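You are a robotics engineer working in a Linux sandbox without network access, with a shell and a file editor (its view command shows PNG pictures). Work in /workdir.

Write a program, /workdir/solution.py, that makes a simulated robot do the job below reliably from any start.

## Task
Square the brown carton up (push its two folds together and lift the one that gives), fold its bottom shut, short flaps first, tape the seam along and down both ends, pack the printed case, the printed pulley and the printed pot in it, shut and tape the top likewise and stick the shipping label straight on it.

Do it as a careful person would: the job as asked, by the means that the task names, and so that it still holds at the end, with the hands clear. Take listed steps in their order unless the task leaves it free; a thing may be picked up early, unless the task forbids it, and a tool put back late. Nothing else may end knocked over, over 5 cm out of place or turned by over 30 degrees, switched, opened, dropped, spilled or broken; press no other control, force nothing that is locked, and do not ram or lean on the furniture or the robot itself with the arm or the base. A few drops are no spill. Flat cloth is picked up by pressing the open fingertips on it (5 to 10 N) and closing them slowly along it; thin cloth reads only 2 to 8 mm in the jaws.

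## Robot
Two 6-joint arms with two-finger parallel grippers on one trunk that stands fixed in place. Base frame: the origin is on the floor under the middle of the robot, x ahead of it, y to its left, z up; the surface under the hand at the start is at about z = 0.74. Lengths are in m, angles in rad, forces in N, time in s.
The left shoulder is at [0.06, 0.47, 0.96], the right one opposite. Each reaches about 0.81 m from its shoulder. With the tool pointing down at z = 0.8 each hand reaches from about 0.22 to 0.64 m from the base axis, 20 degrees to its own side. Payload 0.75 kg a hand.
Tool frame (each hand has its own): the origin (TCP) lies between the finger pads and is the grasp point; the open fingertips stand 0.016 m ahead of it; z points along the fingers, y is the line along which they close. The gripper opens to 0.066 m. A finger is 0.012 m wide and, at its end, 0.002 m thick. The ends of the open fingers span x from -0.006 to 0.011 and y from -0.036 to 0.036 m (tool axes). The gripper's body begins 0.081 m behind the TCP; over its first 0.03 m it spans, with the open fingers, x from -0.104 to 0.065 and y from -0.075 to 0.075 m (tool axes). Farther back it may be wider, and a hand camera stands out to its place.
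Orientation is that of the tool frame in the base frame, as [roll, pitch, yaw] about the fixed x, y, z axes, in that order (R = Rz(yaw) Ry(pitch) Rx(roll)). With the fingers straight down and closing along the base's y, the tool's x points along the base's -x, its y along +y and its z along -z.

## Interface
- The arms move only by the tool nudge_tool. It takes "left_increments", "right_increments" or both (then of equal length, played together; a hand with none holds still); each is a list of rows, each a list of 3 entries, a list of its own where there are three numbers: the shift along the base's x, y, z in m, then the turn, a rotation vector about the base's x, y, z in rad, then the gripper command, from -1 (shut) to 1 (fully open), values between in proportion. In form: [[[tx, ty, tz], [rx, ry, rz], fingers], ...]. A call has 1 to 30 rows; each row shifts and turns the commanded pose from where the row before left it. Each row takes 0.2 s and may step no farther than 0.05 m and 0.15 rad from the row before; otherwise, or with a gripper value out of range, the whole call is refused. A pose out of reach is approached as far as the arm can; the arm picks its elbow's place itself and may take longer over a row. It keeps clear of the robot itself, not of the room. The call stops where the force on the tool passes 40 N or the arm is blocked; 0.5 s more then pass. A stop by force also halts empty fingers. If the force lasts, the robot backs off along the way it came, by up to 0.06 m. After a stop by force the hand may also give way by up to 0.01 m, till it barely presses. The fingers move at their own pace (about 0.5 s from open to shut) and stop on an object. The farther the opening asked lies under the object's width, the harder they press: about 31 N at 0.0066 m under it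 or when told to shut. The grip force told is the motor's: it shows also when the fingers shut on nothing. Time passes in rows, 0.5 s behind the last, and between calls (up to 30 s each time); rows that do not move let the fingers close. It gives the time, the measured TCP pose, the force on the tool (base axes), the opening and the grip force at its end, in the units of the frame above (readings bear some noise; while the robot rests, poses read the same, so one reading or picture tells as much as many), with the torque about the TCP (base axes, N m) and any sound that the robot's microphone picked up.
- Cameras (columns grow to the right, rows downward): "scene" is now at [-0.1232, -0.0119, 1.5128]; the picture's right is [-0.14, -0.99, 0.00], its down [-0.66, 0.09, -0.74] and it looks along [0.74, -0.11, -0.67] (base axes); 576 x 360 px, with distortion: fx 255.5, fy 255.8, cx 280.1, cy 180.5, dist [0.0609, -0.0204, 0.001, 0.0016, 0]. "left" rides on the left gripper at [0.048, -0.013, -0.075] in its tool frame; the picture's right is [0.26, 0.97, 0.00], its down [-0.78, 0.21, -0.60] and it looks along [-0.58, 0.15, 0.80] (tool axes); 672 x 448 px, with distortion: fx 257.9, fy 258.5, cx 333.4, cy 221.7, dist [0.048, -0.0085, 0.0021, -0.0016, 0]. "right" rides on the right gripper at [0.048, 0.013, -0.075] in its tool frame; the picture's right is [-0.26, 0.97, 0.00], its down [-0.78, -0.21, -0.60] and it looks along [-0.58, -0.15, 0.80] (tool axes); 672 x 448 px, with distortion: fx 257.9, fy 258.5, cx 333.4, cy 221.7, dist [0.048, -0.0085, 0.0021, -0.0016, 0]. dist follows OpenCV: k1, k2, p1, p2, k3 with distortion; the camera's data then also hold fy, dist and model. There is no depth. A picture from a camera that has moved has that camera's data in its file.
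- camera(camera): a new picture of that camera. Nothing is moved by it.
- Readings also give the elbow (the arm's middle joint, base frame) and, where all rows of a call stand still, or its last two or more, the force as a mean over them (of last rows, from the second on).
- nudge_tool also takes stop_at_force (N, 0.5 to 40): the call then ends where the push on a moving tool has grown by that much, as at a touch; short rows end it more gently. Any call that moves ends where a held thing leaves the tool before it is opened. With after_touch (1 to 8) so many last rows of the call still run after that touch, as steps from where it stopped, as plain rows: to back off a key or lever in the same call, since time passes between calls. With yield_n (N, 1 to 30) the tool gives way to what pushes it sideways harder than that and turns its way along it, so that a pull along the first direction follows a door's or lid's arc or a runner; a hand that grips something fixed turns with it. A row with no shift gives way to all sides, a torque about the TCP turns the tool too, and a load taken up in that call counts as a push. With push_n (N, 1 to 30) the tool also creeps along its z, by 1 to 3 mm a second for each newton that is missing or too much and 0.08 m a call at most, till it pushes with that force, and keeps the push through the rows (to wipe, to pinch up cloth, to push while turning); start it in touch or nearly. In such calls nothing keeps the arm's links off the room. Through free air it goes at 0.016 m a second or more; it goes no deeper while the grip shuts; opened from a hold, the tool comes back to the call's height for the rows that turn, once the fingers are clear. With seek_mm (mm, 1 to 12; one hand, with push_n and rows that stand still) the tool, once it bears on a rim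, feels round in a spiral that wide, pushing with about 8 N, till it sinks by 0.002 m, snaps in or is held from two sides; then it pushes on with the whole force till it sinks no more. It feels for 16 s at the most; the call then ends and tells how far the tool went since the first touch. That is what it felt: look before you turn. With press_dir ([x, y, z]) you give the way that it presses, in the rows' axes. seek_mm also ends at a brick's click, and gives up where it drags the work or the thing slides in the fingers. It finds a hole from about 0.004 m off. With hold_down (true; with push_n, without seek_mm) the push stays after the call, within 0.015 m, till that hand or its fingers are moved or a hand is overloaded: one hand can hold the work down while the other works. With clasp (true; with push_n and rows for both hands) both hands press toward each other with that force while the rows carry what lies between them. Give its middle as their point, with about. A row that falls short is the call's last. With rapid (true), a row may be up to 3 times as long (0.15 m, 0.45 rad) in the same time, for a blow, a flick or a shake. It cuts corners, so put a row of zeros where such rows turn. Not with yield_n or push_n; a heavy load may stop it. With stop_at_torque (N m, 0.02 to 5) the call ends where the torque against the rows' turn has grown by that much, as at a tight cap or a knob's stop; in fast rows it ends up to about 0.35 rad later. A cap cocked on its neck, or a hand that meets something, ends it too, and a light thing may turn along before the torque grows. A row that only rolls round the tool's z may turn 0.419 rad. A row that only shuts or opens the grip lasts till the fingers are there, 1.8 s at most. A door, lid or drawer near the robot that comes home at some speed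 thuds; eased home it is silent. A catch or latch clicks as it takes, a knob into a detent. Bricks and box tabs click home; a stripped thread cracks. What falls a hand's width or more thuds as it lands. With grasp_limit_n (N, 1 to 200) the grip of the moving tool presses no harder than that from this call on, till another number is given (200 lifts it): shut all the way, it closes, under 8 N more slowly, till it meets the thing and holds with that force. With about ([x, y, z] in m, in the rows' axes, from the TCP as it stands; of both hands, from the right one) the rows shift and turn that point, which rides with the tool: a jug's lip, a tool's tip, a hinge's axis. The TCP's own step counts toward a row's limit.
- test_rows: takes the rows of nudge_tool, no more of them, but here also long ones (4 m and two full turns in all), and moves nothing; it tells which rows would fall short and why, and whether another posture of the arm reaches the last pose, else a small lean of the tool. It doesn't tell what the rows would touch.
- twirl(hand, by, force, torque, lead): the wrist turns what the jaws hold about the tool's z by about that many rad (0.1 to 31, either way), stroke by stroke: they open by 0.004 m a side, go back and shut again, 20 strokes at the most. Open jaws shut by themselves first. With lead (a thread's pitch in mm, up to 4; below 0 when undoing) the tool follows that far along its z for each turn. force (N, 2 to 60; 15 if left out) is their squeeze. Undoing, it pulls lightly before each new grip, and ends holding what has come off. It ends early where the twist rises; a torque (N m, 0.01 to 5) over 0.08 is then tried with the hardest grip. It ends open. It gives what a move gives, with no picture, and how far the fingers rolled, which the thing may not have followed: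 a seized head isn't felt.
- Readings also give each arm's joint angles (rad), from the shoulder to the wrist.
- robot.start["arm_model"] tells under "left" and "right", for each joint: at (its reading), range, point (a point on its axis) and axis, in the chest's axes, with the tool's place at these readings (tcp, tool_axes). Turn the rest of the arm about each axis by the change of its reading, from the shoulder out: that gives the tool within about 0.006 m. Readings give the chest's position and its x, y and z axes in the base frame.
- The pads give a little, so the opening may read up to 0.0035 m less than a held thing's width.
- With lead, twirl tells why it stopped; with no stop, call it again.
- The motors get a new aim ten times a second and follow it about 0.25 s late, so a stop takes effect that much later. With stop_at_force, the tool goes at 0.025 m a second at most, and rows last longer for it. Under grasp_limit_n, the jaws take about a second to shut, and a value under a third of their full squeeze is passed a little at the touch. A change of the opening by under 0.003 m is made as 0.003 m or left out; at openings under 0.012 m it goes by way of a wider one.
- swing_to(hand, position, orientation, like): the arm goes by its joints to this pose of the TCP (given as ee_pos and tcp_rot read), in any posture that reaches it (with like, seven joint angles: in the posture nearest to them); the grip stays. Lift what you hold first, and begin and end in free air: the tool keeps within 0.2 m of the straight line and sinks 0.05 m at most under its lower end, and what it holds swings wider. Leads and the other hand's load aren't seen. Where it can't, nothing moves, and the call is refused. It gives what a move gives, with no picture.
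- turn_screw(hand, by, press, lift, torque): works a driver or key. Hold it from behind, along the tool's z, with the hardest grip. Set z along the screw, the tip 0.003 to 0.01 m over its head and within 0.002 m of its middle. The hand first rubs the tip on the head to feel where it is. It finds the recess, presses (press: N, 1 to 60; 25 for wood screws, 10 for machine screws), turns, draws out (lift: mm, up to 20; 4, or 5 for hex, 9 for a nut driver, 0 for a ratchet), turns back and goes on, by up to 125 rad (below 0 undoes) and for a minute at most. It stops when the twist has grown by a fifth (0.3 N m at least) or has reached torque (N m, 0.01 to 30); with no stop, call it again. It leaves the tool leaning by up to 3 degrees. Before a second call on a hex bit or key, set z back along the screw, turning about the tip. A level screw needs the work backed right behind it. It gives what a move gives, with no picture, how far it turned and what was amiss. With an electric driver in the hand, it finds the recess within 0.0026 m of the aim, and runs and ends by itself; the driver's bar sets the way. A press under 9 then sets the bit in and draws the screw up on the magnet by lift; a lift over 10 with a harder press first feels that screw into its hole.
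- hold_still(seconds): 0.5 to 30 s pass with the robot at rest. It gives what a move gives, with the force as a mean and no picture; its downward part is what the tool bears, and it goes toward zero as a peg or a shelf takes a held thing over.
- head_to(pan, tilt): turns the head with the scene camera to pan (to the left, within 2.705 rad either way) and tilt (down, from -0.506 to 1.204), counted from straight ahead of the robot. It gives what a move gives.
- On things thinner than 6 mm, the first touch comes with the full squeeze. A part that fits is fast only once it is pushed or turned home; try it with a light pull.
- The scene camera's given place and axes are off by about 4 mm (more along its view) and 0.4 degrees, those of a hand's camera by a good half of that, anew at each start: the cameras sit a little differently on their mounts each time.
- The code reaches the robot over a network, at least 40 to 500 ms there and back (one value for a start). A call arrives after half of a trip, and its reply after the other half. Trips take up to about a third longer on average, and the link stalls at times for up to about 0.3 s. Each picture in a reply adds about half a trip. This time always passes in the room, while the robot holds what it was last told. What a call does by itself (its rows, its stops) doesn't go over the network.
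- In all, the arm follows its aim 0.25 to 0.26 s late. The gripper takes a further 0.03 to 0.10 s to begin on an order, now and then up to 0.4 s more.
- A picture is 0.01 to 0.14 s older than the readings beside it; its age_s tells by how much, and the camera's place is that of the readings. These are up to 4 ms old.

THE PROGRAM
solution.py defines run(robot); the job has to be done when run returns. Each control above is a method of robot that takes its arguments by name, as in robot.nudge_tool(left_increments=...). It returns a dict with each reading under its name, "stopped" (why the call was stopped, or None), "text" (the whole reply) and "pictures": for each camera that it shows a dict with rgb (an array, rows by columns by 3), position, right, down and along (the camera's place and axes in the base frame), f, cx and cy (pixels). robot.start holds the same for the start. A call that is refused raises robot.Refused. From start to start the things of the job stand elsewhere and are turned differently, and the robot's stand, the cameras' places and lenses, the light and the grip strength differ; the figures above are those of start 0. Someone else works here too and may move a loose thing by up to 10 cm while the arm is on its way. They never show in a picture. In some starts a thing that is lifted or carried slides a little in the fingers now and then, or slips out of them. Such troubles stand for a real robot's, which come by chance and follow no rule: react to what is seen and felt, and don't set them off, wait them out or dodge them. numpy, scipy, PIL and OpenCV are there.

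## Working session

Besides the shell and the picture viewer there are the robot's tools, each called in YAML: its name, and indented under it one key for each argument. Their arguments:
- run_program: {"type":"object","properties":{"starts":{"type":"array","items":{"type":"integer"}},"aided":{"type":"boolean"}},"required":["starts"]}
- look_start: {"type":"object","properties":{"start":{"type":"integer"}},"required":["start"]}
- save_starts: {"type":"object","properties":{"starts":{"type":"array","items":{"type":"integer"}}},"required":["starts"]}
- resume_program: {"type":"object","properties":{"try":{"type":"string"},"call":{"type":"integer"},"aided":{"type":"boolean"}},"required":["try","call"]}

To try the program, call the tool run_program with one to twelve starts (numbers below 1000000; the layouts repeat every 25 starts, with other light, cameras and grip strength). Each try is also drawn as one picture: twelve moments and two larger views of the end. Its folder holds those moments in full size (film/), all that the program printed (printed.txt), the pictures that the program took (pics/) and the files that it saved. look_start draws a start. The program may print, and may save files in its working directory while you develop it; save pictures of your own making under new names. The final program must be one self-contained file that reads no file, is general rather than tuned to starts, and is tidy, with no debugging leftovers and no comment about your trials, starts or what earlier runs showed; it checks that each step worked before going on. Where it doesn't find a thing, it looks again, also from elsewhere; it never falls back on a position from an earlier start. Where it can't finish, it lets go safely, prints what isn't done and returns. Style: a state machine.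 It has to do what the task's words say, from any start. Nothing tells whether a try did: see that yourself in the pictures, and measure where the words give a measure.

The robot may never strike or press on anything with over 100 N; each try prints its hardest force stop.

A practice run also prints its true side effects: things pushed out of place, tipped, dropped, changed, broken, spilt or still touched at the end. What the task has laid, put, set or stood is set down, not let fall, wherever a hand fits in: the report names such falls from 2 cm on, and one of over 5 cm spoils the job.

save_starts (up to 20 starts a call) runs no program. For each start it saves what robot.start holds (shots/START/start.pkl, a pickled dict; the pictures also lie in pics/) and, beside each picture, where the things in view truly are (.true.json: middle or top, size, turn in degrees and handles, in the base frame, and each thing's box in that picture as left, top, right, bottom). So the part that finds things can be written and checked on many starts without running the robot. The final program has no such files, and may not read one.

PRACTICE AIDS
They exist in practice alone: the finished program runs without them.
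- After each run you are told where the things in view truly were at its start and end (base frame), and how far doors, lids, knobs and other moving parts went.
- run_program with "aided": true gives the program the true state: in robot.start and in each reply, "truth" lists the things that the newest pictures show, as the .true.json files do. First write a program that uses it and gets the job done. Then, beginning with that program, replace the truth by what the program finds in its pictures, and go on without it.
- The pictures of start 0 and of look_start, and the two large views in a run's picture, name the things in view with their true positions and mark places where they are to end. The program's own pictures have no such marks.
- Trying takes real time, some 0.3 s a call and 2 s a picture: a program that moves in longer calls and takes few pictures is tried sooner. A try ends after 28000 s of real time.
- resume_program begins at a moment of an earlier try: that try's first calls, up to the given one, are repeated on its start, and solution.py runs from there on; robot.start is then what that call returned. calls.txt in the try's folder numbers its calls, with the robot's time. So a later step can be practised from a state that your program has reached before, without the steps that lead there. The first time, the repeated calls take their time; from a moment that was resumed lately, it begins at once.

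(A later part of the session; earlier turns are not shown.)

```bash
cd /workdir; ls src dev 2>/dev/null | head -80; wc -l solution.py; cat dev/ed.py; cat /tmp/t4.py
```

```text
dev:
L.pkl
an1.py
an2.py
an3.py
an4.py
an5.py
an6.py
an7.py
an8.py
build.sh
crop.py
dry.py
ed.py
final.py
final_v1.py
final_v2.py
fs.py
geo.py
gunhold.py
hooks.py
kin.py
lay.py
lg.sh
lib0.py
lt.sh
mont.py
off.py
plans.py
seq.sh
st.py
tail.sh
tapes.sh
tp.py
vcat.py
verify.py
vis0.py
wallpics.py
walls.py
wb.py
xlib.py

src:
a_base.py
b_arm.py
c_view.py
d_carton.py
e_things.py
f_room.py
g_paths.py
h_job.py
2280 solution.py
import re
class Ed:
    def __init__(s,f): s.f='/workdir/src/'+f; s.s=open(s.f).read()
    def rep(s,a,b,n=1):
        assert s.s.count(a)==n,(s.s.count(a),a); s.s=s.s.replace(a,b); s.save()
    def method(s,name,new):
        m=re.search(r'    def %s\(self.*?(?=\n    def |\n\n\n|\Z)'%name,s.s,re.S); assert m,name
        s.s=s.s[:m.start()]+new.rstrip('\n')+('\n' if m.group().endswith('\n') else '')+s.s[m.end():]; s.save()
    def func(s,name,new):
        m=re.search(r'^def %s\(.*?(?=\n\n\n|\Z)'%name,s.s,re.S|re.M); assert m,name
        s.s=s.s[:m.start()]+new.rstrip('\n')+('\n' if m.end()==len(s.s) else '')+s.s[m.end():]; s.save()
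    def save(s): open(s.f,'w').write(s.s)
A,B,C,D,E,F,G,J=(Ed(f) for f in ('a_base.py','b_arm.py','c_view.py','d_carton.py','e_things.py','f_room.py','g_paths.py','h_job.py'))
exec(open('/workdir/dev/off.py').read())
import re
R={n:[] for n in SLOTS}
for log in sorted(glob.glob('runs/1[3-4]*/log.txt')):
    run=log.split('/')[1]; L=[l for l in open(log) if l.startswith('==')]
    k=[i for i in range(1,len(L)) if 'check_part' in L[i-1] and 'place_open' in L[i]]
    if not k: continue
    j=ckjob(run,int(re.match(r'== #(\d+)',L[k[-1]])[1])); c,Rc,th=true_carton(j.T); u=unit(Rc[:,0]*LEVEL); u*=np.sign(u@j.carton.u); n=np.cross(Z,u)
    for name in R:
        d=vec(*j.T['printed '+name]['centre'])-c; R[name].append([d@u,d@n*j.slot_side,d[2]+c[2]-TABLE,j.slot_side])
for name,v in R.items():
    v=np.array(v)
    for s in (1,-1):
        w=v[v[:,3]==s][:,:3]; print(name,s,len(w),'med',mm(np.median(w,0)),'p5',mm(np.percentile(w,5,axis=0)),'p95',mm(np.percentile(w,95,axis=0)))
j=ckjob('148_start205',[int(re.match(r'== #(\d+)',l)[1]) for l in open('runs/148_start205/log.txt') if l.startswith('==') and 'tape_second' in l][-1]); a=j.body.arms['right']
print(a.limits.T, a.upper,a.fore,a.hand, j.carton.centre, deg(j.carton.yaw), j.hold.pivot)
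K=j.carton.but()
for c,y in (((0.38,0),-25),((0.366,0),-32),((0.38,-0.02),-25),((0.38,0),-18)):
    k=K.but(place=vec(*c,K.centre[2]),yaw=rad(y)); o=[]
    for st in TAPE_WAY[4:]:
        p=Hold().pose(k,*st); q=a.solve(p,1); o.append('%.2f'%a.margins([p]).max())
    print(c,y,o,a.solve(Hold().pose(k,*TAPE_WAY[6]),1))
```

```bash
cd /workdir; sed -n 1,420p src/h_job.py
```

```text
# ---------------------------------------------------------------- the job

# Camera place, the point on the table it looks at (y toward the hand's own side), and roll.
SURVEY = (((0.30, 0.38, 1.08), (0.42, 0.36), 0.0), ((0.44, 0.38, 1.05), (0.55, 0.32), -0.3),
          ((0.44, 0.24, 1.08), (0.44, 0.34), 0.8), ((0.48, 0.32, 1.06), (0.50, 0.18), -1.3),
          ((0.47, 0.17, 1.06), (0.62, 0.08), -0.4), ((0.41, 0.12, 1.06), (0.45, -0.12), -1.3),
          ((0.28, 0.14, 1.07), (0.38, 0.10), 0.1), ((0.30, 0.24, 1.10), (0.55, 0.16), -0.1))
GLANCES = ((0, 0.85), (0.1, 0.8), (-0.1, 0.9))      # the head's pan and tilt, for the first survey and for further ones


class Job:
    def __init__(self, robot):
        self.body = Body(robot)
        self.room = Room()
        self.carton = self.last_look = None
        self.surveys = 0
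        self.rightings = 0              # how often a fallen tape gun may still be turned over
        self.parts = {}
        self.gun = self.gun_home = self.hold = self.label = None
        self.slide = self.peeling = None        # the ways chosen to open the carton and to take the label
        self.roll_side = 1              # which end of its roll the right wrist is near when it takes the gun
        self.lack, self.steer = np.zeros(3), 0.0    # what the roller lacks of its aim, and its turn off the track
        self.along = self.laid = 0.0    # how far along the track the roller has gone, and the tape is laid
        self.taped = 0                  # how many of the carton's ends are taped shut
        self.retaped = False            # whether the tape on its upper end had to be laid again
        self.creased = False            # whether the short flaps of its open end are known to stay down
        self.labelled = False           # whether the label has been laid on the lid
        self.bound_for = None           # where the carton was last to go
        self.carries = None             # the name of the part in the left hand
        self.unpacked, self.slot_side = list(SLOTS), 1

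    def survey(self):
        """Looks over the table with all cameras, and makes them agree on its grain and on the flat carton."""
        body = self.body
        for h in HANDS:
            body.swing(h, body.arms[h].resting())
        pan, tilt = GLANCES[self.surveys % len(GLANCES)]
        self.surveys += 1
        body.take(body.robot.head_to(pan=pan, tilt=tilt))
        views = []
        for stops in zip(SURVEY, SURVEY[4:] + SURVEY[:4]):
            body.go(**{h: surveying(h, *stop) for h, stop in zip(HANDS, stops)})
            views += [(h, body.picture(h)) for h in HANDS]
        body.rest()
        scene = body.picture("scene")
        for camera in HANDS + ("scene",):
            body.gains[camera] = balance([view for h, view in views + [("scene", scene)] if h == camera])
        calibrate(body.arms, views)
        found = [(rough, strength, *locate([view for _, view in views], rough, 0.021, 3))
                 for rough, strength in flat_cartons(scene)]
        rough, _, carton, strength = max(found, key=lambda f: f[1] + f[3])
        self.note("survey", *[x for f in found for x in f[1::2]], carton.centre - rough.centre)
        if strength < 0.24:
            raise Failed("the flat carton is not to be seen")
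        R = about_z(carton.yaw - rough.yaw)
        body.head = scene.p, scene.R = carton.centre + R @ (scene.p - rough.centre), R @ scene.R
        self.room.front, back = table_limits(scene)
        self.room.put("leaflet", vec(back + 0.1, 0, 0), 0, (0.2, 1.2), 1.0)
        self.carton, self.last_look = carton, scene
        self.note_things(scene)
        return "place_flat"

    def note_things(self, scene):
        """Notes where the things stand that the hands and the carton must keep clear of."""
        room = self.room
        self.gun = find_gun(scene) or self.gun
        if self.gun:
            middle, yaw = self.gun
            room.put("gun handle", middle + about_z(yaw) @ HANDLE, yaw, (0.125, 0.03), TABLE + 0.045)
            room.put("gun roll", middle + about_z(yaw) @ HUB, yaw, (0.1, 0.1), TABLE + 0.058)
            room.put("gun roller", middle + about_z(yaw) @ ROLLER, yaw, (0.04, 0.04), TABLE + 0.058)
        middle, yaw, score = find_feeder(scene)
        self.note("feeder", middle, score, None)
        if score > 0.75:
            self.label = middle, yaw
            room.put("feeder", middle + 0.026 * heading(yaw), yaw, (0.12, 0.12), FEEDER_TOP)
            room.put("label", middle, yaw, LABEL_SIZE, FEEDER_TOP)
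        row = [found[0] for found in (find_part(scene, name) for name in PART_SIZES) if found]
        if len(row) == 3 and "board" not in room.boxes:
            room.put("board", np.mean(row, 0), bearing(row[0] - row[2]), (0.3, 0.13), PART_FOOT)
        for name in self.unpacked:
            self.see_part(scene, name)

    def see_part(self, view, name):
        found = find_part(view, name)
        if found and "board" in self.room.boxes and not self.room.covers("board", found[0]):
            found = find_part(view, name, TABLE)
        if found and self.carton.up > 0 and self.room.beside(self.carton).covers("carton", found[0]):
            return None
        if found:
            self.parts[name] = foot, yaw = found
            self.room.put(name, foot, yaw, PART_SIZES[name], foot[2] + PART_SIZES[name][2])
        return found

    def reach(self, moves, shifts=np.zeros((1, 3)), most=1.0):
        """1 where the arms can follow these (hand, path) pairs with ease, below 0 where not at all."""
        ease = np.full(len(shifts), most)
        for hand, path in moves:
            left = ease > -0.3
            ease[left] = np.minimum(ease[left], self.body.arms[hand].margins(path, shifts[left]).max(0) / 0.2)
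        return ease

    def choose_place(self, plan, near, yaws, options=(None,), check=lambda carton: 1):
        """The best place for a piece of work, as near to a given one as is easy: (carton, option)."""
        places = grid(vec(0.44, -0.02, 0), X, Y, (0.24, 0.36), 0.01).reshape(-1, 3)
        found = []
        for yaw, (rank, option) in itertools.product([near.yaw, *rad(yaws)], enumerate(options)):
            carton = near.but(yaw=yaw)
            points, moves = plan(carton, option)
            away = np.vstack([places - near.foot * LEVEL, np.zeros(3)])
            on_table = (points[:, 0].min() + np.ptp(points[:, 0]) / 4 + away[:, 0] - self.room.front) / 0.03
            ease = np.minimum(self.reach(moves, away, 2.0), on_table)
            away, ease = away[ease > -0.25], ease[ease > -0.25]
            points = np.vstack([points] + [gripper_points(path) for _, path in moves])
            ease = np.minimum(ease, self.room.clearance(points, away) / 0.015)
            way = norm(away, axis=1) + 0.15 * abs(wrap(yaw - near.yaw))
            price = 1.5 * way + 0.55 * (near is self.carton) * (way > 0) + 0.03 * rank - 0.1 * np.clip(ease - 1, 0, 1)
            ease = np.minimum(ease, 1)
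            found += [(ease[k], price[k], carton.centre + away[k], yaw, option) for k in np.flatnonzero(ease > -0.4)]
        best, most = None, -np.inf
        for ease, price, place, yaw, option in sorted(found, key=lambda f: f[1] - f[0])[:400]:
            if ease - price > most:
                carton = near.but(place=place, yaw=yaw)
                ease = min(ease, check(carton))
                if ease > -0.4 and ease - price > most:
                    best, most = (carton, option), ease - price
        if not best:
            raise Failed("there is no place for the carton within reach")
        return best

    def drag_way(self, goal):
        """The places that the carton passes on its way to a goal, and the ease of that way."""
        now = self.carton
        if self.is_at(goal):
            return [], 1
        ways, paths = [], towing_paths if now.up and self.taped <= (now.up > 0) else drag_paths
        for aside in (np.zeros(3), -0.03 * X, 0.04 * Y - 0.02 * X, 0.04 * Y, -0.03 * Y):
            stops = [now.but(place=now.centre + (goal.centre - now.centre) * f + aside * min(1, 4 * f, 4 - 4 * f),
                             yaw=now.yaw + wrap(goal.yaw - now.yaw) * f) for f in np.linspace(0, 1, 9)]
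            ease = min(1, self.room.clearance(np.vstack([c.outline() for c in stops[1:]])) / 0.01 + 0.7)
            ways.append((stops, min(ease, *self.reach(paths(stops).items())) if ease > 0 else ease))
            if ways[-1][1] >= 1:
                break
        return strongest(ways)

    def plan_opening(self):
        """A place to open the carton, and how far it may slide there."""
        return self.choose_place(opening, self.carton, np.arange(-125, -80, 6), (0.1, 0.07, 0.13),
                                 lambda flat: self.drag_way(flat)[1])

    def plan_closing(self, near, check):
        return self.choose_place(closing, near, np.arange(-40, -4, 5), check=check)

    def plan_packing(self, near, check=lambda carton: 1):
        handy = [name for name in self.unpacked if name in self.parts and self.pick_way(name, self.room)[1] > -0.6]
        return self.choose_place(packing, near, np.arange(-65, 0, 10), (1, -1), lambda carton: min(
            check(carton), wrist_room(carton),
            *(self.pick_way(name, self.room.beside(carton))[1] + 0.5 for name in handy)))

    def pick_way(self, name, room):
        """The best way for the left hand to lean at a part, as (direction, degrees), and its ease."""
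        place, yaw = self.parts[name]
        if name != "case":
            yaw = bearing(from_shoulder("left", place))
        best, angles = (None, -np.inf), (0, 180) if name == "case" else (0, 30, -30, 60, -60, 90, -90)
        for angle, lean in itertools.product(angles, (25, 15, 35)):
            way, price = (heading(yaw + rad(angle)), lean), abs(lean - 25) / 30
            if 1 - price > best[1]:
                path = picking_path(name, place, *way, self.slot_side)
                ease = min(room.clearance(gripper_points(path), but=(name, "board")) / 0.01,
                           *self.reach([("left", path)]))
                best = strongest([best, (way, ease - price)])
        return best

    def plan_labelling(self):
        """The way to take the label, as (grasp, pitch), and a place for the carton that suits it."""
        def ease(way, room):
            points = gripper_points(densify(peeling_path(self.label, *way)))
            return min(room.clearance(points, but=("label", "feeder", "leaflet")), points[:, 2].min() - TABLE) / 0.015

        def worth(way):
            free = min(ease(way, self.room), *self.reach([("right", peeling_path(self.label, *way))]))
            stays = min(ease(way, self.room.beside(self.carton)), *self.reach(labelling(self.carton, way[0])[1]))
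            return free + 0.4 * max(stays, 0) - 0.01 * way[1] - 0.003 * abs(way[0][0] - 25)

        way = max(itertools.product(itertools.product((15, 25, 35, 45), (1, -1)), (18, 25, 33, 42)), key=worth)
        return way, self.choose_place(
            labelling, self.carton, np.arange(-40, 11, 10), way[:1],
            lambda carton: min(ease(way, self.room.beside(carton)), self.drag_way(carton)[1]))[0]

    def see_carton(self, *guesses, shears=(0,)):
        """Finds the carton, shaped like one of the guesses: near them, else farther off."""
        views, found = [self.body.picture("scene")], []
        for reach, swing in ((0.035, 10), (0.14, 40)):
            found += [locate(views, guess, reach, swing, shears) for guess in guesses or [self.carton]]
            carton, strength = strongest(found)
            self.note("see", carton, strength)
            if strength > 0.5:
                break
        if strength < 0.34:
            raise Failed("the carton is not to be seen as it should be")
        self.carton, self.last_look, self.bound_for = carton, views[0], None
        return carton

    def check_carton(self):
        """A last look, past the hands, before they close in."""
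        alike = likeness(self.last_look, self.body.picture("scene"), self.carton)
        self.note("check", alike)
        if alike < 0.62:
            raise Failed("the carton has been moved")

    def drag(self, goal):
        """Slides the flat or the sealed carton to a place, under the fingertips of both hands."""
        body, stops = self.body, self.drag_way(goal)[0]
        above, on = drag_paths(stops, 0.028), drag_paths(stops, -0.009)
        body.go(grip=dict(left=-1, right=-1), **{h: [shifted(above[h][0], 0.08 * Z)] + on[h] for h in HANDS})
        body.move(**{h: above[h][0] for h in HANDS})
        body.settle(*HANDS)
        self.check_carton()
        body.move(**{h: on[h][0] for h in HANDS}, step=0.012)
        body.move(**on, step=0.012)
        body.move(**{h: above[h][-1] for h in HANDS})
        body.rest()
        self.see_carton(goal, stops[0])

    def place_flat(self):
        goal, self.slide = self.plan_opening()
        self.note("goal", goal, self.slide)
        if self.is_at(goal):
            return "open_up"
        self.drag(goal)
        return "open_up" if self.is_at(goal, 0.012) else "place_flat"

    def is_at(self, goal, within=1e-6):
        return norm(goal.centre - self.carton.centre) + 0.1 * abs(wrap(goal.yaw - self.carton.yaw)) < within

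    def open_up(self):
        """Pushes the folds together, lifts the right one, and goes well past square, for the card springs back."""
        body, arm, u, slide = self.body, self.body.arms["right"], self.carton.u, self.slide
        carton = self.carton.but(place=self.carton.centre - 0.012 * u)
        rise = dict(left=0.0, right=0.0)

        def poses(hand, *stages):
            return [shifted(fold_poses(carton, slide, *stage)[hand], rise[hand] * Z) for stage in stages]

        def height(hand, stage):
            return (body.where(hand)[0] - poses(hand, stage)[0][0])[2]

        now = carton.shear
        body.go(grip=dict(left=0.2, right=0.2), **dict(opening(carton, slide)[1][:2]))
        body.move(left=poses("left", (now, 0, 0.025)), right=poses("right", (now, 0.04, 0.025)))
        body.settle(*HANDS)
        self.check_carton()
        body.move(left=poses("left", (now, 0, 0.004)), right=poses("right", (now, 0.04)), step=0.006)
        body.touch(*HANDS[:1 + (now < 8)])
        rise["left"] = height("left", (now,))
        feel(self, "touch")
        rise["right"] = height("right", (now,)) + 0.004 if now < 8 else 0
        change = 0.0
        for attempt in range(8):
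            for gap in (0.03, 0.022, 0.014, 0.008)[attempt > 0:]:
                body.move(right=poses("right", (now, gap)), step=0.005)
                feel(self, gap, ["right"])
                arm.trim = arm.trim + 0.5 * (arm.goal - arm.q) * (gap > 0.01)
            body.move(right=poses("right", (now, -0.002)), step=0.008)
            feel(self, "in")
            if now > 15:
                break
            body.press(left=5 * u - 2 * Z, right=-11 * u)
            flat = self.span()
            feel(self, "press")
            body.move(right=poses("right", (10,), (20,)) + [shifted(poses("right", (30,))[0], -slide / 6 * u)],
                      step=0.008, push=dict(right=-9 * u))
            given = flat - self.span()
            feel(self, "given %.4f" % given)
            if 0.006 < given < 0.02:
                break
            # pushed too low, the carton rises flat; too high, the fingers slip over its fold
            body.move(right=poses("right", (7, 0, 0.003)), step=0.012)
            body.move(right=poses("right", (now, 0.025, 0.012)), step=0.012, push=dict(right=0 * u))
            need = 1 if given < 0.006 else -1
            change = need * (0.001 if need * change < 0 else 0.002)
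            rise["right"] += change
        else:
            raise Failed("the carton does not give")
        rise["left"] += 0.001
        body.move(left=poses("left", (30,)), right=poses("right", (30,)), push=dict(left=7 * u))
        for shear, force, down in ((45, 7, 1), (65, 5, 1), (85, 4, 3)):
            if shear > now:
                body.move(**{h: poses(h, (shear,)) for h in HANDS}, step=0.007, angle=0.03,
                          push=dict(left=(force + 2) * u, right=-force * u - down * Z))
                feel(self, shear)
        body.move(left=poses("left", (85, 0.03, 0.015), (85, 0.1, 0.1)), push=dict(left=0 * u))
        feel(self, "away")
        for shear in (100, 115, 125, 135):
            body.move(right=poses("right", (shear,)), step=0.012, push=dict(right=-2 * u - 3 * Z))
            feel(self, shear, ["right"])
        body.move(right=poses("right", (120,), (105,), (90,), (80, 0.01), (80, 0.03, 0.1)), step=0.015,
                  push=dict(right=0 * u))
        feel(self, "off", ["right"])
        body.rest()
        if self.see_carton(opened(carton, slide, 85), shears=(-20, -10, 0, 10)).shear < 68:
            raise Failed("the carton has sprung back")
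        return "stand_up"

    def stand_up(self):
        body = self.body
        goal = self.plan_closing(Carton((0.39, -0.06), rad(-20), -1, self.carton.shear),
                                 lambda carton: self.room.clearance(shape(carton)) / 0.015 - 1)[0]
        self.note("goal", goal)
        self.bound_for, path = goal, stand_path(self.carton, goal)
        body.go(grip=dict(left=0.6), left=path)
        body.move(left=path[1])
        body.settle("left")
        self.check_carton()
        body.move(left=path[2], step=0.015)
        body.grip(left=-1)
        feel(self, body.width("left"), ["left"])
        if body.width("left") < 0.001:
            raise Failed("the flap is not in the fingers")
        for pose in path[3:]:
            body.move(left=pose, step=0.015, angle=0.08)
            feel(self, "lift", ["left"])
        body.grip(left=0)
        self.carton = goal
        self.back_off("left")
        self.see_carton(shears=(-6, 0, 6))
        return "place_open"

    def place_open(self):
        """Tows the standing carton by a flap to where the next piece of work can be done."""
        body = self.body
        packs = self.carton.up > 0 and self.unpacked
        goal, option = (self.plan_packing if packs else self.plan_closing)(
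            self.carton, lambda carton: self.drag_way(carton)[1] + 0.5)
        self.slot_side = option or self.slot_side
        stops = self.drag_way(goal)[0]
        self.note("goal", goal)
        if stops:
            path = towing_paths(stops)["left"]
            body.go(grip=dict(left=1), left=[shifted(path[0], 0.075 * Z + 0.03 * self.carton.n)] + path)
            body.move(left=shifted(path[0], 0.045 * Z))
            body.settle("left")
            self.check_carton()
            body.move(left=path[0], step=0.012)
            body.grip(left=-1)
            if body.width("left") < 0.001:
                raise Failed("the flap is not in the fingers")
            body.move(left=[shifted(pose, 0.003 * Z) for pose in path], step=0.015)
            body.grip(left=0)
            self.carton = goal
            self.back_off("left")
            self.see_carton(shears=(-6, 0, 6))
            if not self.is_at(goal, 0.015):
                return "place_open"
        return "seek_part" if packs else "fold_long" if self.creased else "fold_short"

    def fold_short(self):
        """Folds the short flaps in and pinches them against their walls, so that they stay down."""
        body = self.body
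        paths = short_flap_paths(self.carton)
        body.go(grip=dict(left=1, right=1), **paths)
        body.move(**{h: paths[h][1] for h in HANDS})
        body.settle(*HANDS)
        self.check_carton()
        self.carton = self.carton.folded(60, 0)
        for stage in (slice(2, 4), slice(4, 6), slice(6, None)):
            body.move(**{h: paths[h][stage] for h in HANDS}, step=0.012)
            feel(self, stage.start)
        body.grip(left=-1, right=-1)
        feel(self, "%.4f %.4f" % (body.width("left"), body.width("right")))
        self.creased = all(0.005 < body.width(h) < 0.012 for h in HANDS)
        body.grip(left=1, right=1)
        body.move(**{h: shifted(paths[h][-1], 0.13 * Z) for h in HANDS}, step=0.015)
        if not self.creased:
            raise Failed("a short flap has not gone down")
        body.rest()
        self.see_carton(squared(self.carton).folded(90, 0), shears=(-4, 0, 4))
        return "fold_long"

    def fold_long(self):
        body = self.body
        (_, stop), (_, far), (_, near), (_, both) = long_flap_paths(self.carton)
        body.go(grip=dict(left=-1, right=1), left=far + both, right=stop + near)
        body.move(left=far[1], right=stop[1])
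        body.settle(*HANDS)
        self.check_carton()
        body.move(right=stop[2], step=0.012)
        body.move(left=far[2:4], step=0.012)
        feel(self, "far")
        body.move(left=far[4:], step=0.012, push=dict(left=-9 * Z))
        feel(self, "far")
        body.move(right=near[:2])
        body.move(right=near[2], step=0.012, push=dict(left=-12 * Z - 4 * self.carton.n))
        body.move(right=near[3], step=0.012)
        feel(self, "near")
        body.move(right=near[4:6], step=0.012, push=dict(left=-9 * Z, right=-11 * Z))
        feel(self, "near")
        body.move(left=both[0], push=dict(left=0 * Z))
        body.move(left=both[1], grip=dict(left=1))
        body.move(left=both[2], step=0.012, push=dict(left=-14 * Z))
        feel(self, "both")
        body.move(right=near[6:], push=dict(right=0 * Z))
        body.rest("right")
        feel(self, "held")
        self.carton, score = find_seam(body.picture("left"), self.carton.folded(90, 90))
        self.note("seam", self.carton, score)
        if score < 0.06:
            raise Failed("the long flaps do not meet")
        return "take_gun"

    def take_gun(self):
        body, arm = self.body, self.body.arms["right"]
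        self.gun = find_gun(body.picture("scene")) or self.gun
        body.go(grip=dict(right=1), right=gun_path(self.gun))
        self.roll_side = np.sign(arm.goal[5])
        for attempt in range(5):
            found = find_handle(body.picture("right"), self.gun[1])
```

```bash
cd /workdir; sed -i 's/for s in (1,-1):/for s in (1,):/' /tmp/t4.py; OMP_NUM_THREADS=1 timeout 300 python3 /tmp/t4.py 2>&1 | tail -20
```

```text
case 1 33 med [ 3.  31.1 18. ] p5 [-4.7 16.5 18. ] p95 [11.8 34.  18.8]
pulley 1 33 med [-26.8 -38.9  22. ] p5 [-35.5 -46.   21. ] p95 [-17.7 -32.5  28.2]
pot 1 33 med [ 26.8 -36.6  27. ] p5 [ 20.3 -46.2  26. ] p95 [ 31.8 -32.5  41.8]
[[-3.05 -1.82  0.03 -3.05 -1.83 -3.05]
 [ 3.05  1.22  3.11  3.05  2.2   3.05]] 0.30586549331364593 0.29996503129531615 0.19972005407569865 [0.37 0.   0.79] -28.912761143425456 49.29736889089234
(0.38, 0) -25 ['0.68', '0.49', '0.34', '0.44'] [ 1.79  0.88  0.96 -1.18  1.39  0.57]
(0.366, 0) -32 ['0.33', '0.04', '-0.15', '0.10'] [ 1.78  1.13  0.48 -1.15  1.58  0.4 ]
(0.38, -0.02) -25 ['0.75', '0.66', '0.42', '0.61'] [ 1.8   0.8   1.12 -1.19  1.37  0.65]
(0.38, 0) -18 ['0.83', '0.76', '0.54', '0.78'] [ 1.83  0.68  1.33 -1.25  1.25  0.71]
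```

```bash
cd /workdir; sed -n 420,900p src/h_job.py
```

```text
            found = find_handle(body.picture("right"), self.gun[1])
            self.note("gun", found and found[0] - self.gun[0], found and deg(found[1]), body.robot.T["red tape gun"]["centre"], body.robot.T["red tape gun"]["yaw"], None)
            if not found or norm(found[0] - self.gun[0]) > 0.04:
                raise Failed("the tape gun is not under the hand")
            if attempt and norm((found[0] - self.gun[0])[:2]) < 0.008:
                break
            self.gun = found
            path = gun_path(self.gun, self.roll_side)
            body.move(right=path[1])
            body.settle("right")
        self.gun_home = self.gun_home or self.gun
        body.move(right=path[2], step=0.012)
        body.grip(right=-1, squeeze=14)
        self.note("gun width", body.width("right"), body.reply["right_grasp_force"], None)
        if not 0.018 < body.width("right") < 0.04:
            raise Failed("the tape gun is not in the fingers")
        self.hold = Hold()
        for pose in path[3:]:
            arm.load = min(Hold.WEIGHT, arm.load[0] + 1.5), self.hold.middle
            body.move(right=pose, step=0.012)
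            if pose is path[5]:
                body.grip(right=-1)         # the gun has turned between the pads as far as it should
        body.move(right=swung(path[-1], self.hold.pose(self.carton, *TAPE_WAY[0]), self.roll_side))
        return "aim_gun"

    def roll(self, along, height, lean, ahead=0.0, down=0.0, step=0.008):
        """Sends the roller to a place on the track, pressing ahead or down, and gives the place it got to.

        The next step makes up for what the arm lacks, and follows the surface that it presses on.
        """
        body, carton = self.body, self.carton
        body.arms["right"].point, body.heard = self.hold.roller, []
        aim, force = vec(along, 0, height), vec(ahead, 0, -down)
        body.move(right=self.hold.pose(carton, aim + self.lack, lean, self.steer, carton.track @ force),
                  step=step, angle=0.05, push=dict(right=carton.track @ force))
        (p, R), (q, S) = body.where("right"), body.goal("right")
        off = (p - q + (R - S) @ self.hold.roller) @ carton.track
        place = aim + self.lack + off
        self.lack = np.clip(self.lack + 0.6 * np.where(np.abs(force) > 2, off, aim - place), -0.025, 0.025)
        gshow(self, f"{mm(aim)[::2]} at{mm(place)} lack{mm(self.lack)} st{deg(self.steer):.0f}", False)
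        return place

    def tape_wall(self, start, heights, lean):
        """Steps the roller up to an end wall till tape is heard to run off, and rolls it through these heights.

        Pressed much harder than that, the gun would twist out of the fingers. Gives the place along the track.
        """
        way = -np.sign(start)
        self.roll(start, heights[0], lean, step=0.015)
        for along in start + way * np.arange(0, 0.058, 0.003):
            wall = self.roll(along, heights[0], lean)[0]
            if "rip" in self.body.heard:
                break
        else:
            wall = start + way * 0.035
        for height in heights[1:]:
            self.roll(wall + 0.004 * way, height, lean)
        return wall

    def tape_lid(self, stop):
        """Rolls on along the seam in short steps. Where no tape is heard to run off, goes back and presses harder."""
        force = 10
        while self.along < stop:
            self.along += 0.01
            lean = np.interp(self.along, (-0.04, 0.04, 0.07), (4, 8, 47))
            place = self.roll(self.along, 0.012, lean, 0.5, force * np.interp(lean, (8, 47), (1, 0.75)))
            if place[2] < 0 and self.along < -0.06:     # it has slipped back off the edge
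                self.lack[2] = 0
                self.roll(place[0], 0.025, 0)
                place = self.roll(self.along + 0.008, 0.02, 0)
            elif "rip" in self.body.heard:
                self.laid = self.along
            elif self.along - self.laid > 0.035 and force < 14:
                self.along, force = self.laid - 0.005, force + 2
        return place

    def sight_roller(self, place, reach=0.0):
        """How far the left hand's camera sees the roller from a place on the track, and the gun's tilt."""
        near = self.carton.lid + self.carton.track @ (place + 0.008 * X)
        seen, tilt, score = find_roller(self.body.picture("left"), self.carton, near, reach)
        self.note("sight", (seen - near) @ self.carton.track, deg(tilt), score, None)
        if score < 0.3:
            raise Failed("the tape gun's roller is not where it should be")
        return seen - near, tilt

    def aim_gun(self):
        """Looks at the gun beyond the far end, and puts right what is known of how it sits in the hand."""
        body = self.body
        self.lack, self.steer = np.zeros(3), 0.0
        self.roll(-0.15, 0.035, 6)
        if body.regain("right"):
            self.lack = np.zeros(3)
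        for _ in range(4):
            place = self.roll(-0.15, 0.035, 6)
            off, tilt = self.sight_roller(place, 0.025)
            self.hold = Hold(self.hold.pivot - deg(tilt), self.hold.roller + off @ body.where("right")[1])
            if norm(off) < 0.003 and abs(tilt) < 0.025:
                break
        if abs(self.hold.pivot - Hold.PIVOT) > 16:
            raise Failed("the tape gun has slid in the fingers")
        return "tape_first_half"

    def tape_first_half(self):
        """Up the far end, over its edge and along the seam. The left hand's camera keeps the roller on its track."""
        body, across = self.body, self.carton.n
        self.tape_wall(-0.148, (-0.036, -0.043, -0.03, -0.02, -0.01, 0, 0.01, 0.02), -2)
        self.roll(-0.1, 0.02, 0)
        self.along = self.laid = -0.108
        for stop in (-0.1, -0.08, -0.05, -0.02, 0.005, 0.02):
            place = self.tape_lid(stop)
            aside = self.sight_roller(vec(place[0], 0, 0.012))[0] @ across
            self.steer = np.clip(-aside / 0.07, -0.12, 0.12)
            self.hold.roller = self.hold.roller + 0.4 * aside * across @ body.where("right")[1]
        self.hold.roller = self.hold.roller - (place[2] - 0.01) * Z @ body.where("right")[1]
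        self.lack[2] -= place[2] - 0.01
        return "tape_second_half"

    def tape_second_half(self):
        """The left hand makes way, and the roller goes on to the near end and down it."""
        body, carton = self.body, self.carton
        path = beside_path(carton)
        body.move(left=path[0], push=dict(left=0 * Z))
        body.move(left=path[1:-1], grip=dict(left=-1))
        body.move(left=path[-1], step=0.012, push=dict(left=-14 * Z))
        level, follow = self.tape_lid(0.075)[2], self.lack[2]
        for along in np.arange(0.09, END + 0.045, 0.007):
            self.lack[2] = follow
            if self.roll(along, 0.012, 47, 0.5, 7.5)[2] < level - 0.006:
                break
        else:
            raise Failed("the roller does not go over the edge")
        self.lack[::2], self.steer = 0, 0.0
        self.hold.roller = self.hold.roller - 0.005 * carton.n @ body.where("right")[1]     # it will twist to the right
        wall = self.tape_wall(END + 0.032, (-0.014, -0.023, -0.032, -0.041, -0.049), 56)
        self.roll(wall + 0.025, -0.049, 56)
        body.move(right=[self.hold.pose(carton, *stage) for stage in TAPE_WAY[-2:]], step=0.015)
        gshow(self, "off")
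        return "put_gun"

    def put_gun(self):
        body, arm = self.body, self.body.arms["right"]
        self.back_off("left")
        path = lowering_path(self.gun_home, self.roll_side, self.hold.pivot)
        body.move(right=swung(path[0], self.hold.pose(self.carton, (-0.12, 0, 0.06), 10), self.roll_side)[::-1])
        gshow(self, "top")
        for pose in path[1:4]:
            body.move(right=pose, step=0.012)
            gshow(self, "low")
            arm.load = max(0, arm.load[0] - 1.5), self.hold.middle
        with contextlib.suppress(Failed):       # the handle may meet the table a little early
            body.move(right=path[4], step=0.008)
        gshow(self, "down")
        body.grip(right=1)
        self.hold = None
        body.move(right=path[5])
        return "check_tape"

    def right_gun(self):
        """Turns over a tape gun that has fallen the wrong way up, and lays it where it was found."""
        body, arm = self.body, self.body.arms["right"]
        self.rightings -= 1
        path = hoisting_path(*find_fallen_gun(body.picture("scene")))
        body.go(grip=dict(right=1), right=path)
        body.move(right=path[1])
        body.settle("right")
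        body.move(right=path[2], step=0.01)
        body.grip(right=-1, squeeze=14)
        self.note("gun width", body.width("right"), body.robot.T["red tape gun"], body.where("right")[0], None)
        if body.width("right") < 0.018:
            raise Failed("the tape gun is not in the fingers")
        arm.load = Hold.WEIGHT, TIP
        body.move(right=path[3:], step=0.015)
        body.grip(right=-1)
        path = righting_path(self.gun_home, body.width("right") > 0.028)
        body.go(right=path)
        gshow2(self)
        arm.load = 0.0, TIP
        body.move(right=path[1:-1], step=0.012)
        gshow2(self)
        body.grip(right=1)
        body.move(right=path[-1])
        body.rest("right")
        gshow2(self)
        return "take_stock"

    def check_tape(self):
        """Looks whether the tape runs all along the seam and down both ends."""
        body, carton = self.body, self.carton
        looks = [looking(carton.lid + about_z(carton.yaw) @ vec(along, across, height), carton.lid + END * carton.u,
                         carton.yaw + roll)
                 for along, across, height, roll in itertools.product(
                     (0.22, 0.2), (-0.17, -0.21), (0.13, 0.16), (1.8, 1.3))]
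        body.go(right=self.easiest("right", looks))
        far = body.picture("right")
        body.rest("right")
        carton = self.see_carton(*(carton.folded(90, angle) for angle in (90, 70, 45)))
        scene = body.picture("scene")
        self.note_things(scene)
        close = locate([far], carton, 0.02, 5)[0]       # as the hand's camera sees it
        down = np.outer(np.arange(0.018, 0.031 if self.retaped else 0.043, 0.006), Z)
        strip = [tape_on(view, points, carton.n) - least for view, points, least in (
            (far, close.lid + END * close.u - down, 0.06),
            (scene, carton.lid + np.outer(np.linspace(0.1, -0.1, 23), carton.u), 0.07),
            (scene, carton.lid - END * carton.u - down, 0.14))]
        self.note("tape", strip[0] / 10, strip[1].min(), strip[1].argmin(), strip[2] / 10)
        self.retaped = np.hstack(strip).min() < 0
        if self.retaped:
            return "fold_long"
        self.taped, self.creased = self.taped + 1, False
        return "turn_over" if carton.up < 0 else "place_shut"

    def span(self):
        """Distance between the fingertips of the two hands."""
        (p, R), (q, S) = map(self.body.where, HANDS)
        return norm(p + R @ TIP - q - S @ TIP)

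    def turn_over(self):
        body = self.body
        start = self.choose_place(clasp, self.carton, np.arange(-40, 11, 5),
                                  check=lambda c: self.drag_way(c)[1] + 0.5)[0]
        self.note("goal", start)
        if not self.is_at(start):
            self.drag(start)
            return "turn_over"
        goal = self.plan_packing(Carton((0.39, 0.03), rad(-25), 1, 180 - start.shear, start.flaps))[0]
        goal = self.choose_place(clasp, goal, np.arange(-40, 11, 5),
                                 check=lambda c: min(self.reach(turning_paths(start, c).items())))[0]
        self.note("goal", goal)
        paths = turning_paths(start, goal)
        body.go(grip=dict(left=1, right=1), **paths)
        body.move(**{h: paths[h][1] for h in HANDS})
        body.settle(*HANDS)
        self.check_carton()
        body.move(**{h: paths[h][2] for h in HANDS}, step=0.01)
        self.bound_for, spans = goal, []
        for middle, A, lean in turning_frames(start, goal):
            body.move(**clasping(middle, A, lean), step=0.015, angle=0.08,
                      push={h: -9 * side(h) * A[:, 1] for h in HANDS})
            cshow(self, lean)
            spans.append(self.span())
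            if spans[-1] < max(0.135, spans[0] - 0.014):
                raise Failed("the carton has slipped from the hands")
        self.carton = goal
        body.move(**{h: paths[h][-2] for h in HANDS}, step=0.006, push={h: 0 * Z for h in HANDS})
        body.move(**{h: paths[h][-1] for h in HANDS})
        body.rest()
        self.see_carton(shears=(-4, 0, 4))
        return "place_open"

    def seek_part(self):
        return "pick_part" if self.see_part(self.body.picture("scene"), self.unpacked[0]) else "check_part"

    def pick_part(self):
        body, name = self.body, self.unpacked[0]
        if self.pick_way(name, self.room)[1] < -0.6:
            return "draw_part"
        way, ease = self.pick_way(name, self.room.beside(self.carton))
        self.note("pick", way, ease, None)
        if ease < -1:
            return "place_open"
        body.go(grip=dict(left=OPENING[name]), left=picking_path(name, self.parts[name][0], *way, self.slot_side))
        for attempt in range(6):
            was = self.parts[name][0]
            path = picking_path(name, was, *way, self.slot_side)
            body.move(left=path[1 + (attempt > 0)])
            body.settle("left")
            found = self.see_part(body.picture("left"), name)
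            self.note(name, found and found[0] - was, found and deg(found[1]), way, body.robot.T["printed " + name]["centre"], body.robot.T["printed " + name]["yaw"], None)
            if not found or norm(found[0] - was) > (0.015 if attempt else 0.04):
                raise Failed("the %s is not under the hand" % name)
            if attempt and norm(found[0] - was) < 0.005:
                break
            if name == "case":
                askew = wrap(found[1] - bearing(way[0]), np.pi)
                if abs(askew) > rad(15):
                    body.move(left=path[0])
                    return "pick_part"
                way = heading(bearing(way[0]) + askew), way[1]
        body.move(left=path[3], step=0.01)
        body.grip(left=-1)
        self.note("width", body.width("left"), None)
        if not GRASPED[name][0] < body.width("left") < GRASPED[name][1]:
            raise Failed("the %s is not in the fingers" % name)
        self.carries = name
        body.move(left=shifted(path[3], 0.03 * Z), step=0.015)
        body.move(left=path[1::-1])
        return "put_part"

    def draw_part(self):
        """Brings a part nearer that the hand cannot take where it lies."""
        body, name = self.body, self.unpacked[0]
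        path = hooking_path(name, *self.parts[name])
        body.go(grip=dict(left=-1), left=path)
        body.move(left=path[1])
        body.settle("left")
        if not self.see_part(body.picture("left"), name):
            raise Failed("the %s is not under the hand" % name)
        path = hooking_path(name, *self.parts[name])
        body.move(left=path[2:5], step=0.01)
        body.move(left=path[5:])
        body.rest("left")
        return "seek_part"

    def put_part(self):
        body, name = self.body, self.carries
        path = packing_path(self.see_carton(), name, self.slot_side)
        body.go(left=path)
        body.settle("left")
        self.check_carton()
        body.move(left=path[1:], step=0.015)
        self.note(body.width("left"), body.lag("left"))
        if body.lag("left")[2] > 0.018:         # the wrist may have come down on a flap's edge
            path = packing_path(self.carton, name, self.slot_side, 23)
            body.move(left=path[-2:], step=0.015)
            self.note("again", body.width("left"), body.lag("left"), body.robot.T["printed " + name])
        body.grip(left=-0.4 if name == "pot" else 1)
        self.carries = None
        body.move(left=path[-2::-1], step=0.02)
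        return "check_part"

    def check_part(self):
        """Looks into the carton. If the part is not there, looks for it all round."""
        body, name, carton = self.body, self.unpacked[0], self.carton
        body.go(left=self.easiest("left", [
            looking(carton.foot + 0.27 * Z - 0.03 * heading(carton.yaw + roll), carton.foot, carton.yaw + roll)
            for roll in (0, -0.5, -1.0, -1.5)]))
        view = body.picture("left")
        inside = grid(carton.foot + 0.02 * Z, carton.u, carton.n, (0.22, 0.15), 0.002)
        area = view.sample(inside, coloured(view, name).astype(np.float32)).sum() * 0.002 ** 2
        self.note(name, area * 1e4, body.robot.T["printed " + name])
        if area > 0.0005:
            self.unpacked.remove(name)
            self.room.boxes.pop(name, None)
            body.rest("left")
            self.see_carton()
            return "seek_part" if self.unpacked else "place_open"
        for stop in SURVEY:
            body.go(left=surveying("left", *stop))
            if self.see_part(body.picture("left"), name):
                return "pick_part"
        raise Failed("the %s is nowhere to be seen" % name)

    def easiest(self, hand, poses):
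        return max(poses, key=lambda pose: self.reach([(hand, [pose])])[0])

    def place_shut(self):
        """Slides the sealed carton to where it is out of the way to the label, and both hands reach its lid."""
        self.peeling, goal = self.plan_labelling()
        self.note("goal", goal, self.peeling)
        if self.is_at(goal):
            return "take_label"
        self.drag(goal)
        return "take_label" if self.is_at(goal, 0.012) else "place_shut"

    def take_label(self):
        """Pinches the end that stands out over the feeder, and draws the label off."""
        body = self.body
        before = body.picture("scene")
        middle, yaw = self.label
        body.go(right=self.easiest("right", [
            looking(middle - back * heading(way) + height * Z, middle, way)
            for back, height in ((0.1, 0.17), (0.14, 0.15), (0.17, 0.13))
            for way in (yaw, bearing(from_shoulder("right", middle)))]))
        *seen, score = find_label(body.picture("right"), *self.label)
        self.note("label", seen[0], deg(seen[1]), score, body.robot.T["shipping label"], None)
        if score < 0.45:
            raise Failed("the label is not on its feeder")
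        self.label = seen
        path = peeling_path(self.label, *self.peeling)
        body.go(grip=dict(right=0), right=path)
        body.move(right=path[1])
        body.settle("right")
        bare = uncovered(before, body.picture("scene"), grid(middle, X, Y, (0.16, 0.16), 0.003))
        self.note("again", bare, None)
        if bare > 0.025:
            raise Failed("the feeder has been moved")
        for ahead in (0, -0.007, -0.014):
            body.move(right=shifted(path[2], ahead * heading(seen[1])), step=0.012)
            body.grip(right=-1)
            self.note("pinch", body.width("right"), None)
            if body.width("right") < 0.0015:
                break
            body.grip(right=-0.6)       # the feeder's lip is in the fingers, too
        else:
            raise Failed("the label cannot be pinched by itself")
        self.carries = "label"
        body.move(right=path[3:], step=0.012)
        return "lay_label"

    def lay_label(self):
        """Sets the label straight over the lid, lays it down, and holds its far end while the fingers draw out."""
        body, grasp = self.body, self.peeling[0]
        middle, yaw = place = label_place(self.see_carton())
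        strokes = smoothing_path(self.carton)
        body.go(right=laying_path(place, grasp))
        for _ in range(3):
            body.move(right=laying_path(place, grasp)[1])
            body.settle("right")
            seen, way, score = find_label(body.picture("scene"), middle + 0.099 * Z, yaw, 0.025, 25, 13)
            self.note("hangs", seen - middle, deg(way - yaw), score, body.robot.T["shipping label"], deg(yaw), None)
            if score < 0.2:
                self.carries = None
                raise Failed("the label is not in the fingers")
            if abs(way - yaw) < rad(2.5) and norm((seen - middle)[:2]) < 0.008:
                break
            place = middle + about_z(yaw - way) @ ((place[0] - seen) * LEVEL), place[1] + yaw - way
        path = laying_path(place, grasp)
        body.go(grip=dict(left=0), left=strokes)
        body.move(right=path[2], step=0.015)
        body.settle("right")
        self.check_carton()
        body.move(right=path[3:6], step=0.008)
        body.move(left=strokes[1])
        body.move(left=strokes[2], step=0.01, push=dict(left=-9 * Z))
        self.carries, self.labelled = None, True
        body.grip(right=-0.7)
        body.move(right=path[6], step=0.008)
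        body.move(right=path[7])
        body.rest("right")
        return "smooth_label"

    def smooth_label(self):
        body, before = self.body, self.carton
        strokes = smoothing_path(self.carton)
        if not body.arms["left"].push.any():
            body.go(grip=dict(left=0), left=strokes)
            body.move(left=strokes[1:3], step=0.015, push=dict(left=-9 * Z))
        body.move(left=strokes[3:-2], step=0.008)
        body.move(left=strokes[-2], push=dict(left=0 * Z))
        body.move(left=strokes[-1])
        body.rest("left")
        self.see_carton()
        return "check_label" if self.is_at(before, 0.015) else "dab_label"

    def dab_label(self):
        """Where the carton has gone along with the strokes: presses the label down spot by spot."""
        body = self.body
        path = dabbing_path(self.carton)
        body.go(left=path)
        body.move(left=path[1])
        body.settle("left")
        for k in range(2, len(path) - 2, 3):
            body.move(left=path[k], step=0.012, push=dict(left=-9 * Z))
            feel(self, "dab", ["left"])
            body.move(left=path[k + 1:k + 3], step=0.02, push=dict(left=0 * Z))
        body.rest("left")
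        self.see_carton()
        return "check_label"

    def check_label(self):
        middle, yaw = label_place(self.carton)
        way, score = find_label(self.last_look, middle, yaw, 0.03, 20)[1:]
        self.note("label", deg(way - yaw), score, self.body.robot.T["shipping label"])
        if score < 0.3 or abs(way - yaw) > rad(8):
            print("Not done: the label does not lie straight on the lid.")
        return None

    def back_off(self, hand):
        """Lifts an empty hand off whatever it touches, and takes it to its resting place."""
        body, arm = self.body, self.body.arms[hand]
        p, R = body.goal(hand)
        up, inward = max(0.05, self.carton.top + 0.04 - p[2]) * Z, -from_shoulder(hand, p)
        for path in ([(p + 0.03 * Z, R), (p + up + back * inward, R)] for back in (0, 0.03, 0.08)):
            if arm.follow(densify([(p, R)] + path))[1] > -0.1:
                body.move(**{hand: path[0]}, push={hand: 0 * Z}, step=0.012)
                body.move(**{hand: path[1]})
                break
        arm.push = np.zeros(3)
        body.rest(hand)

    def recover(self):
        """After a step has gone wrong: sees to what the hands still hold, or gets them clear."""
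        body = self.body
        if self.hold and body.width("right") > 0.015:
            p, R = body.goal("right")
            height = (p + R @ self.hold.roller - self.carton.lid)[2]
            body.shift("right", max(0.005, 0.04 - height) * Z, push=dict(right=0 * Z), step=0.012)
            return "put_gun"
        if self.carries == "label":
            self.back_off("right")
            self.back_off("left")
```

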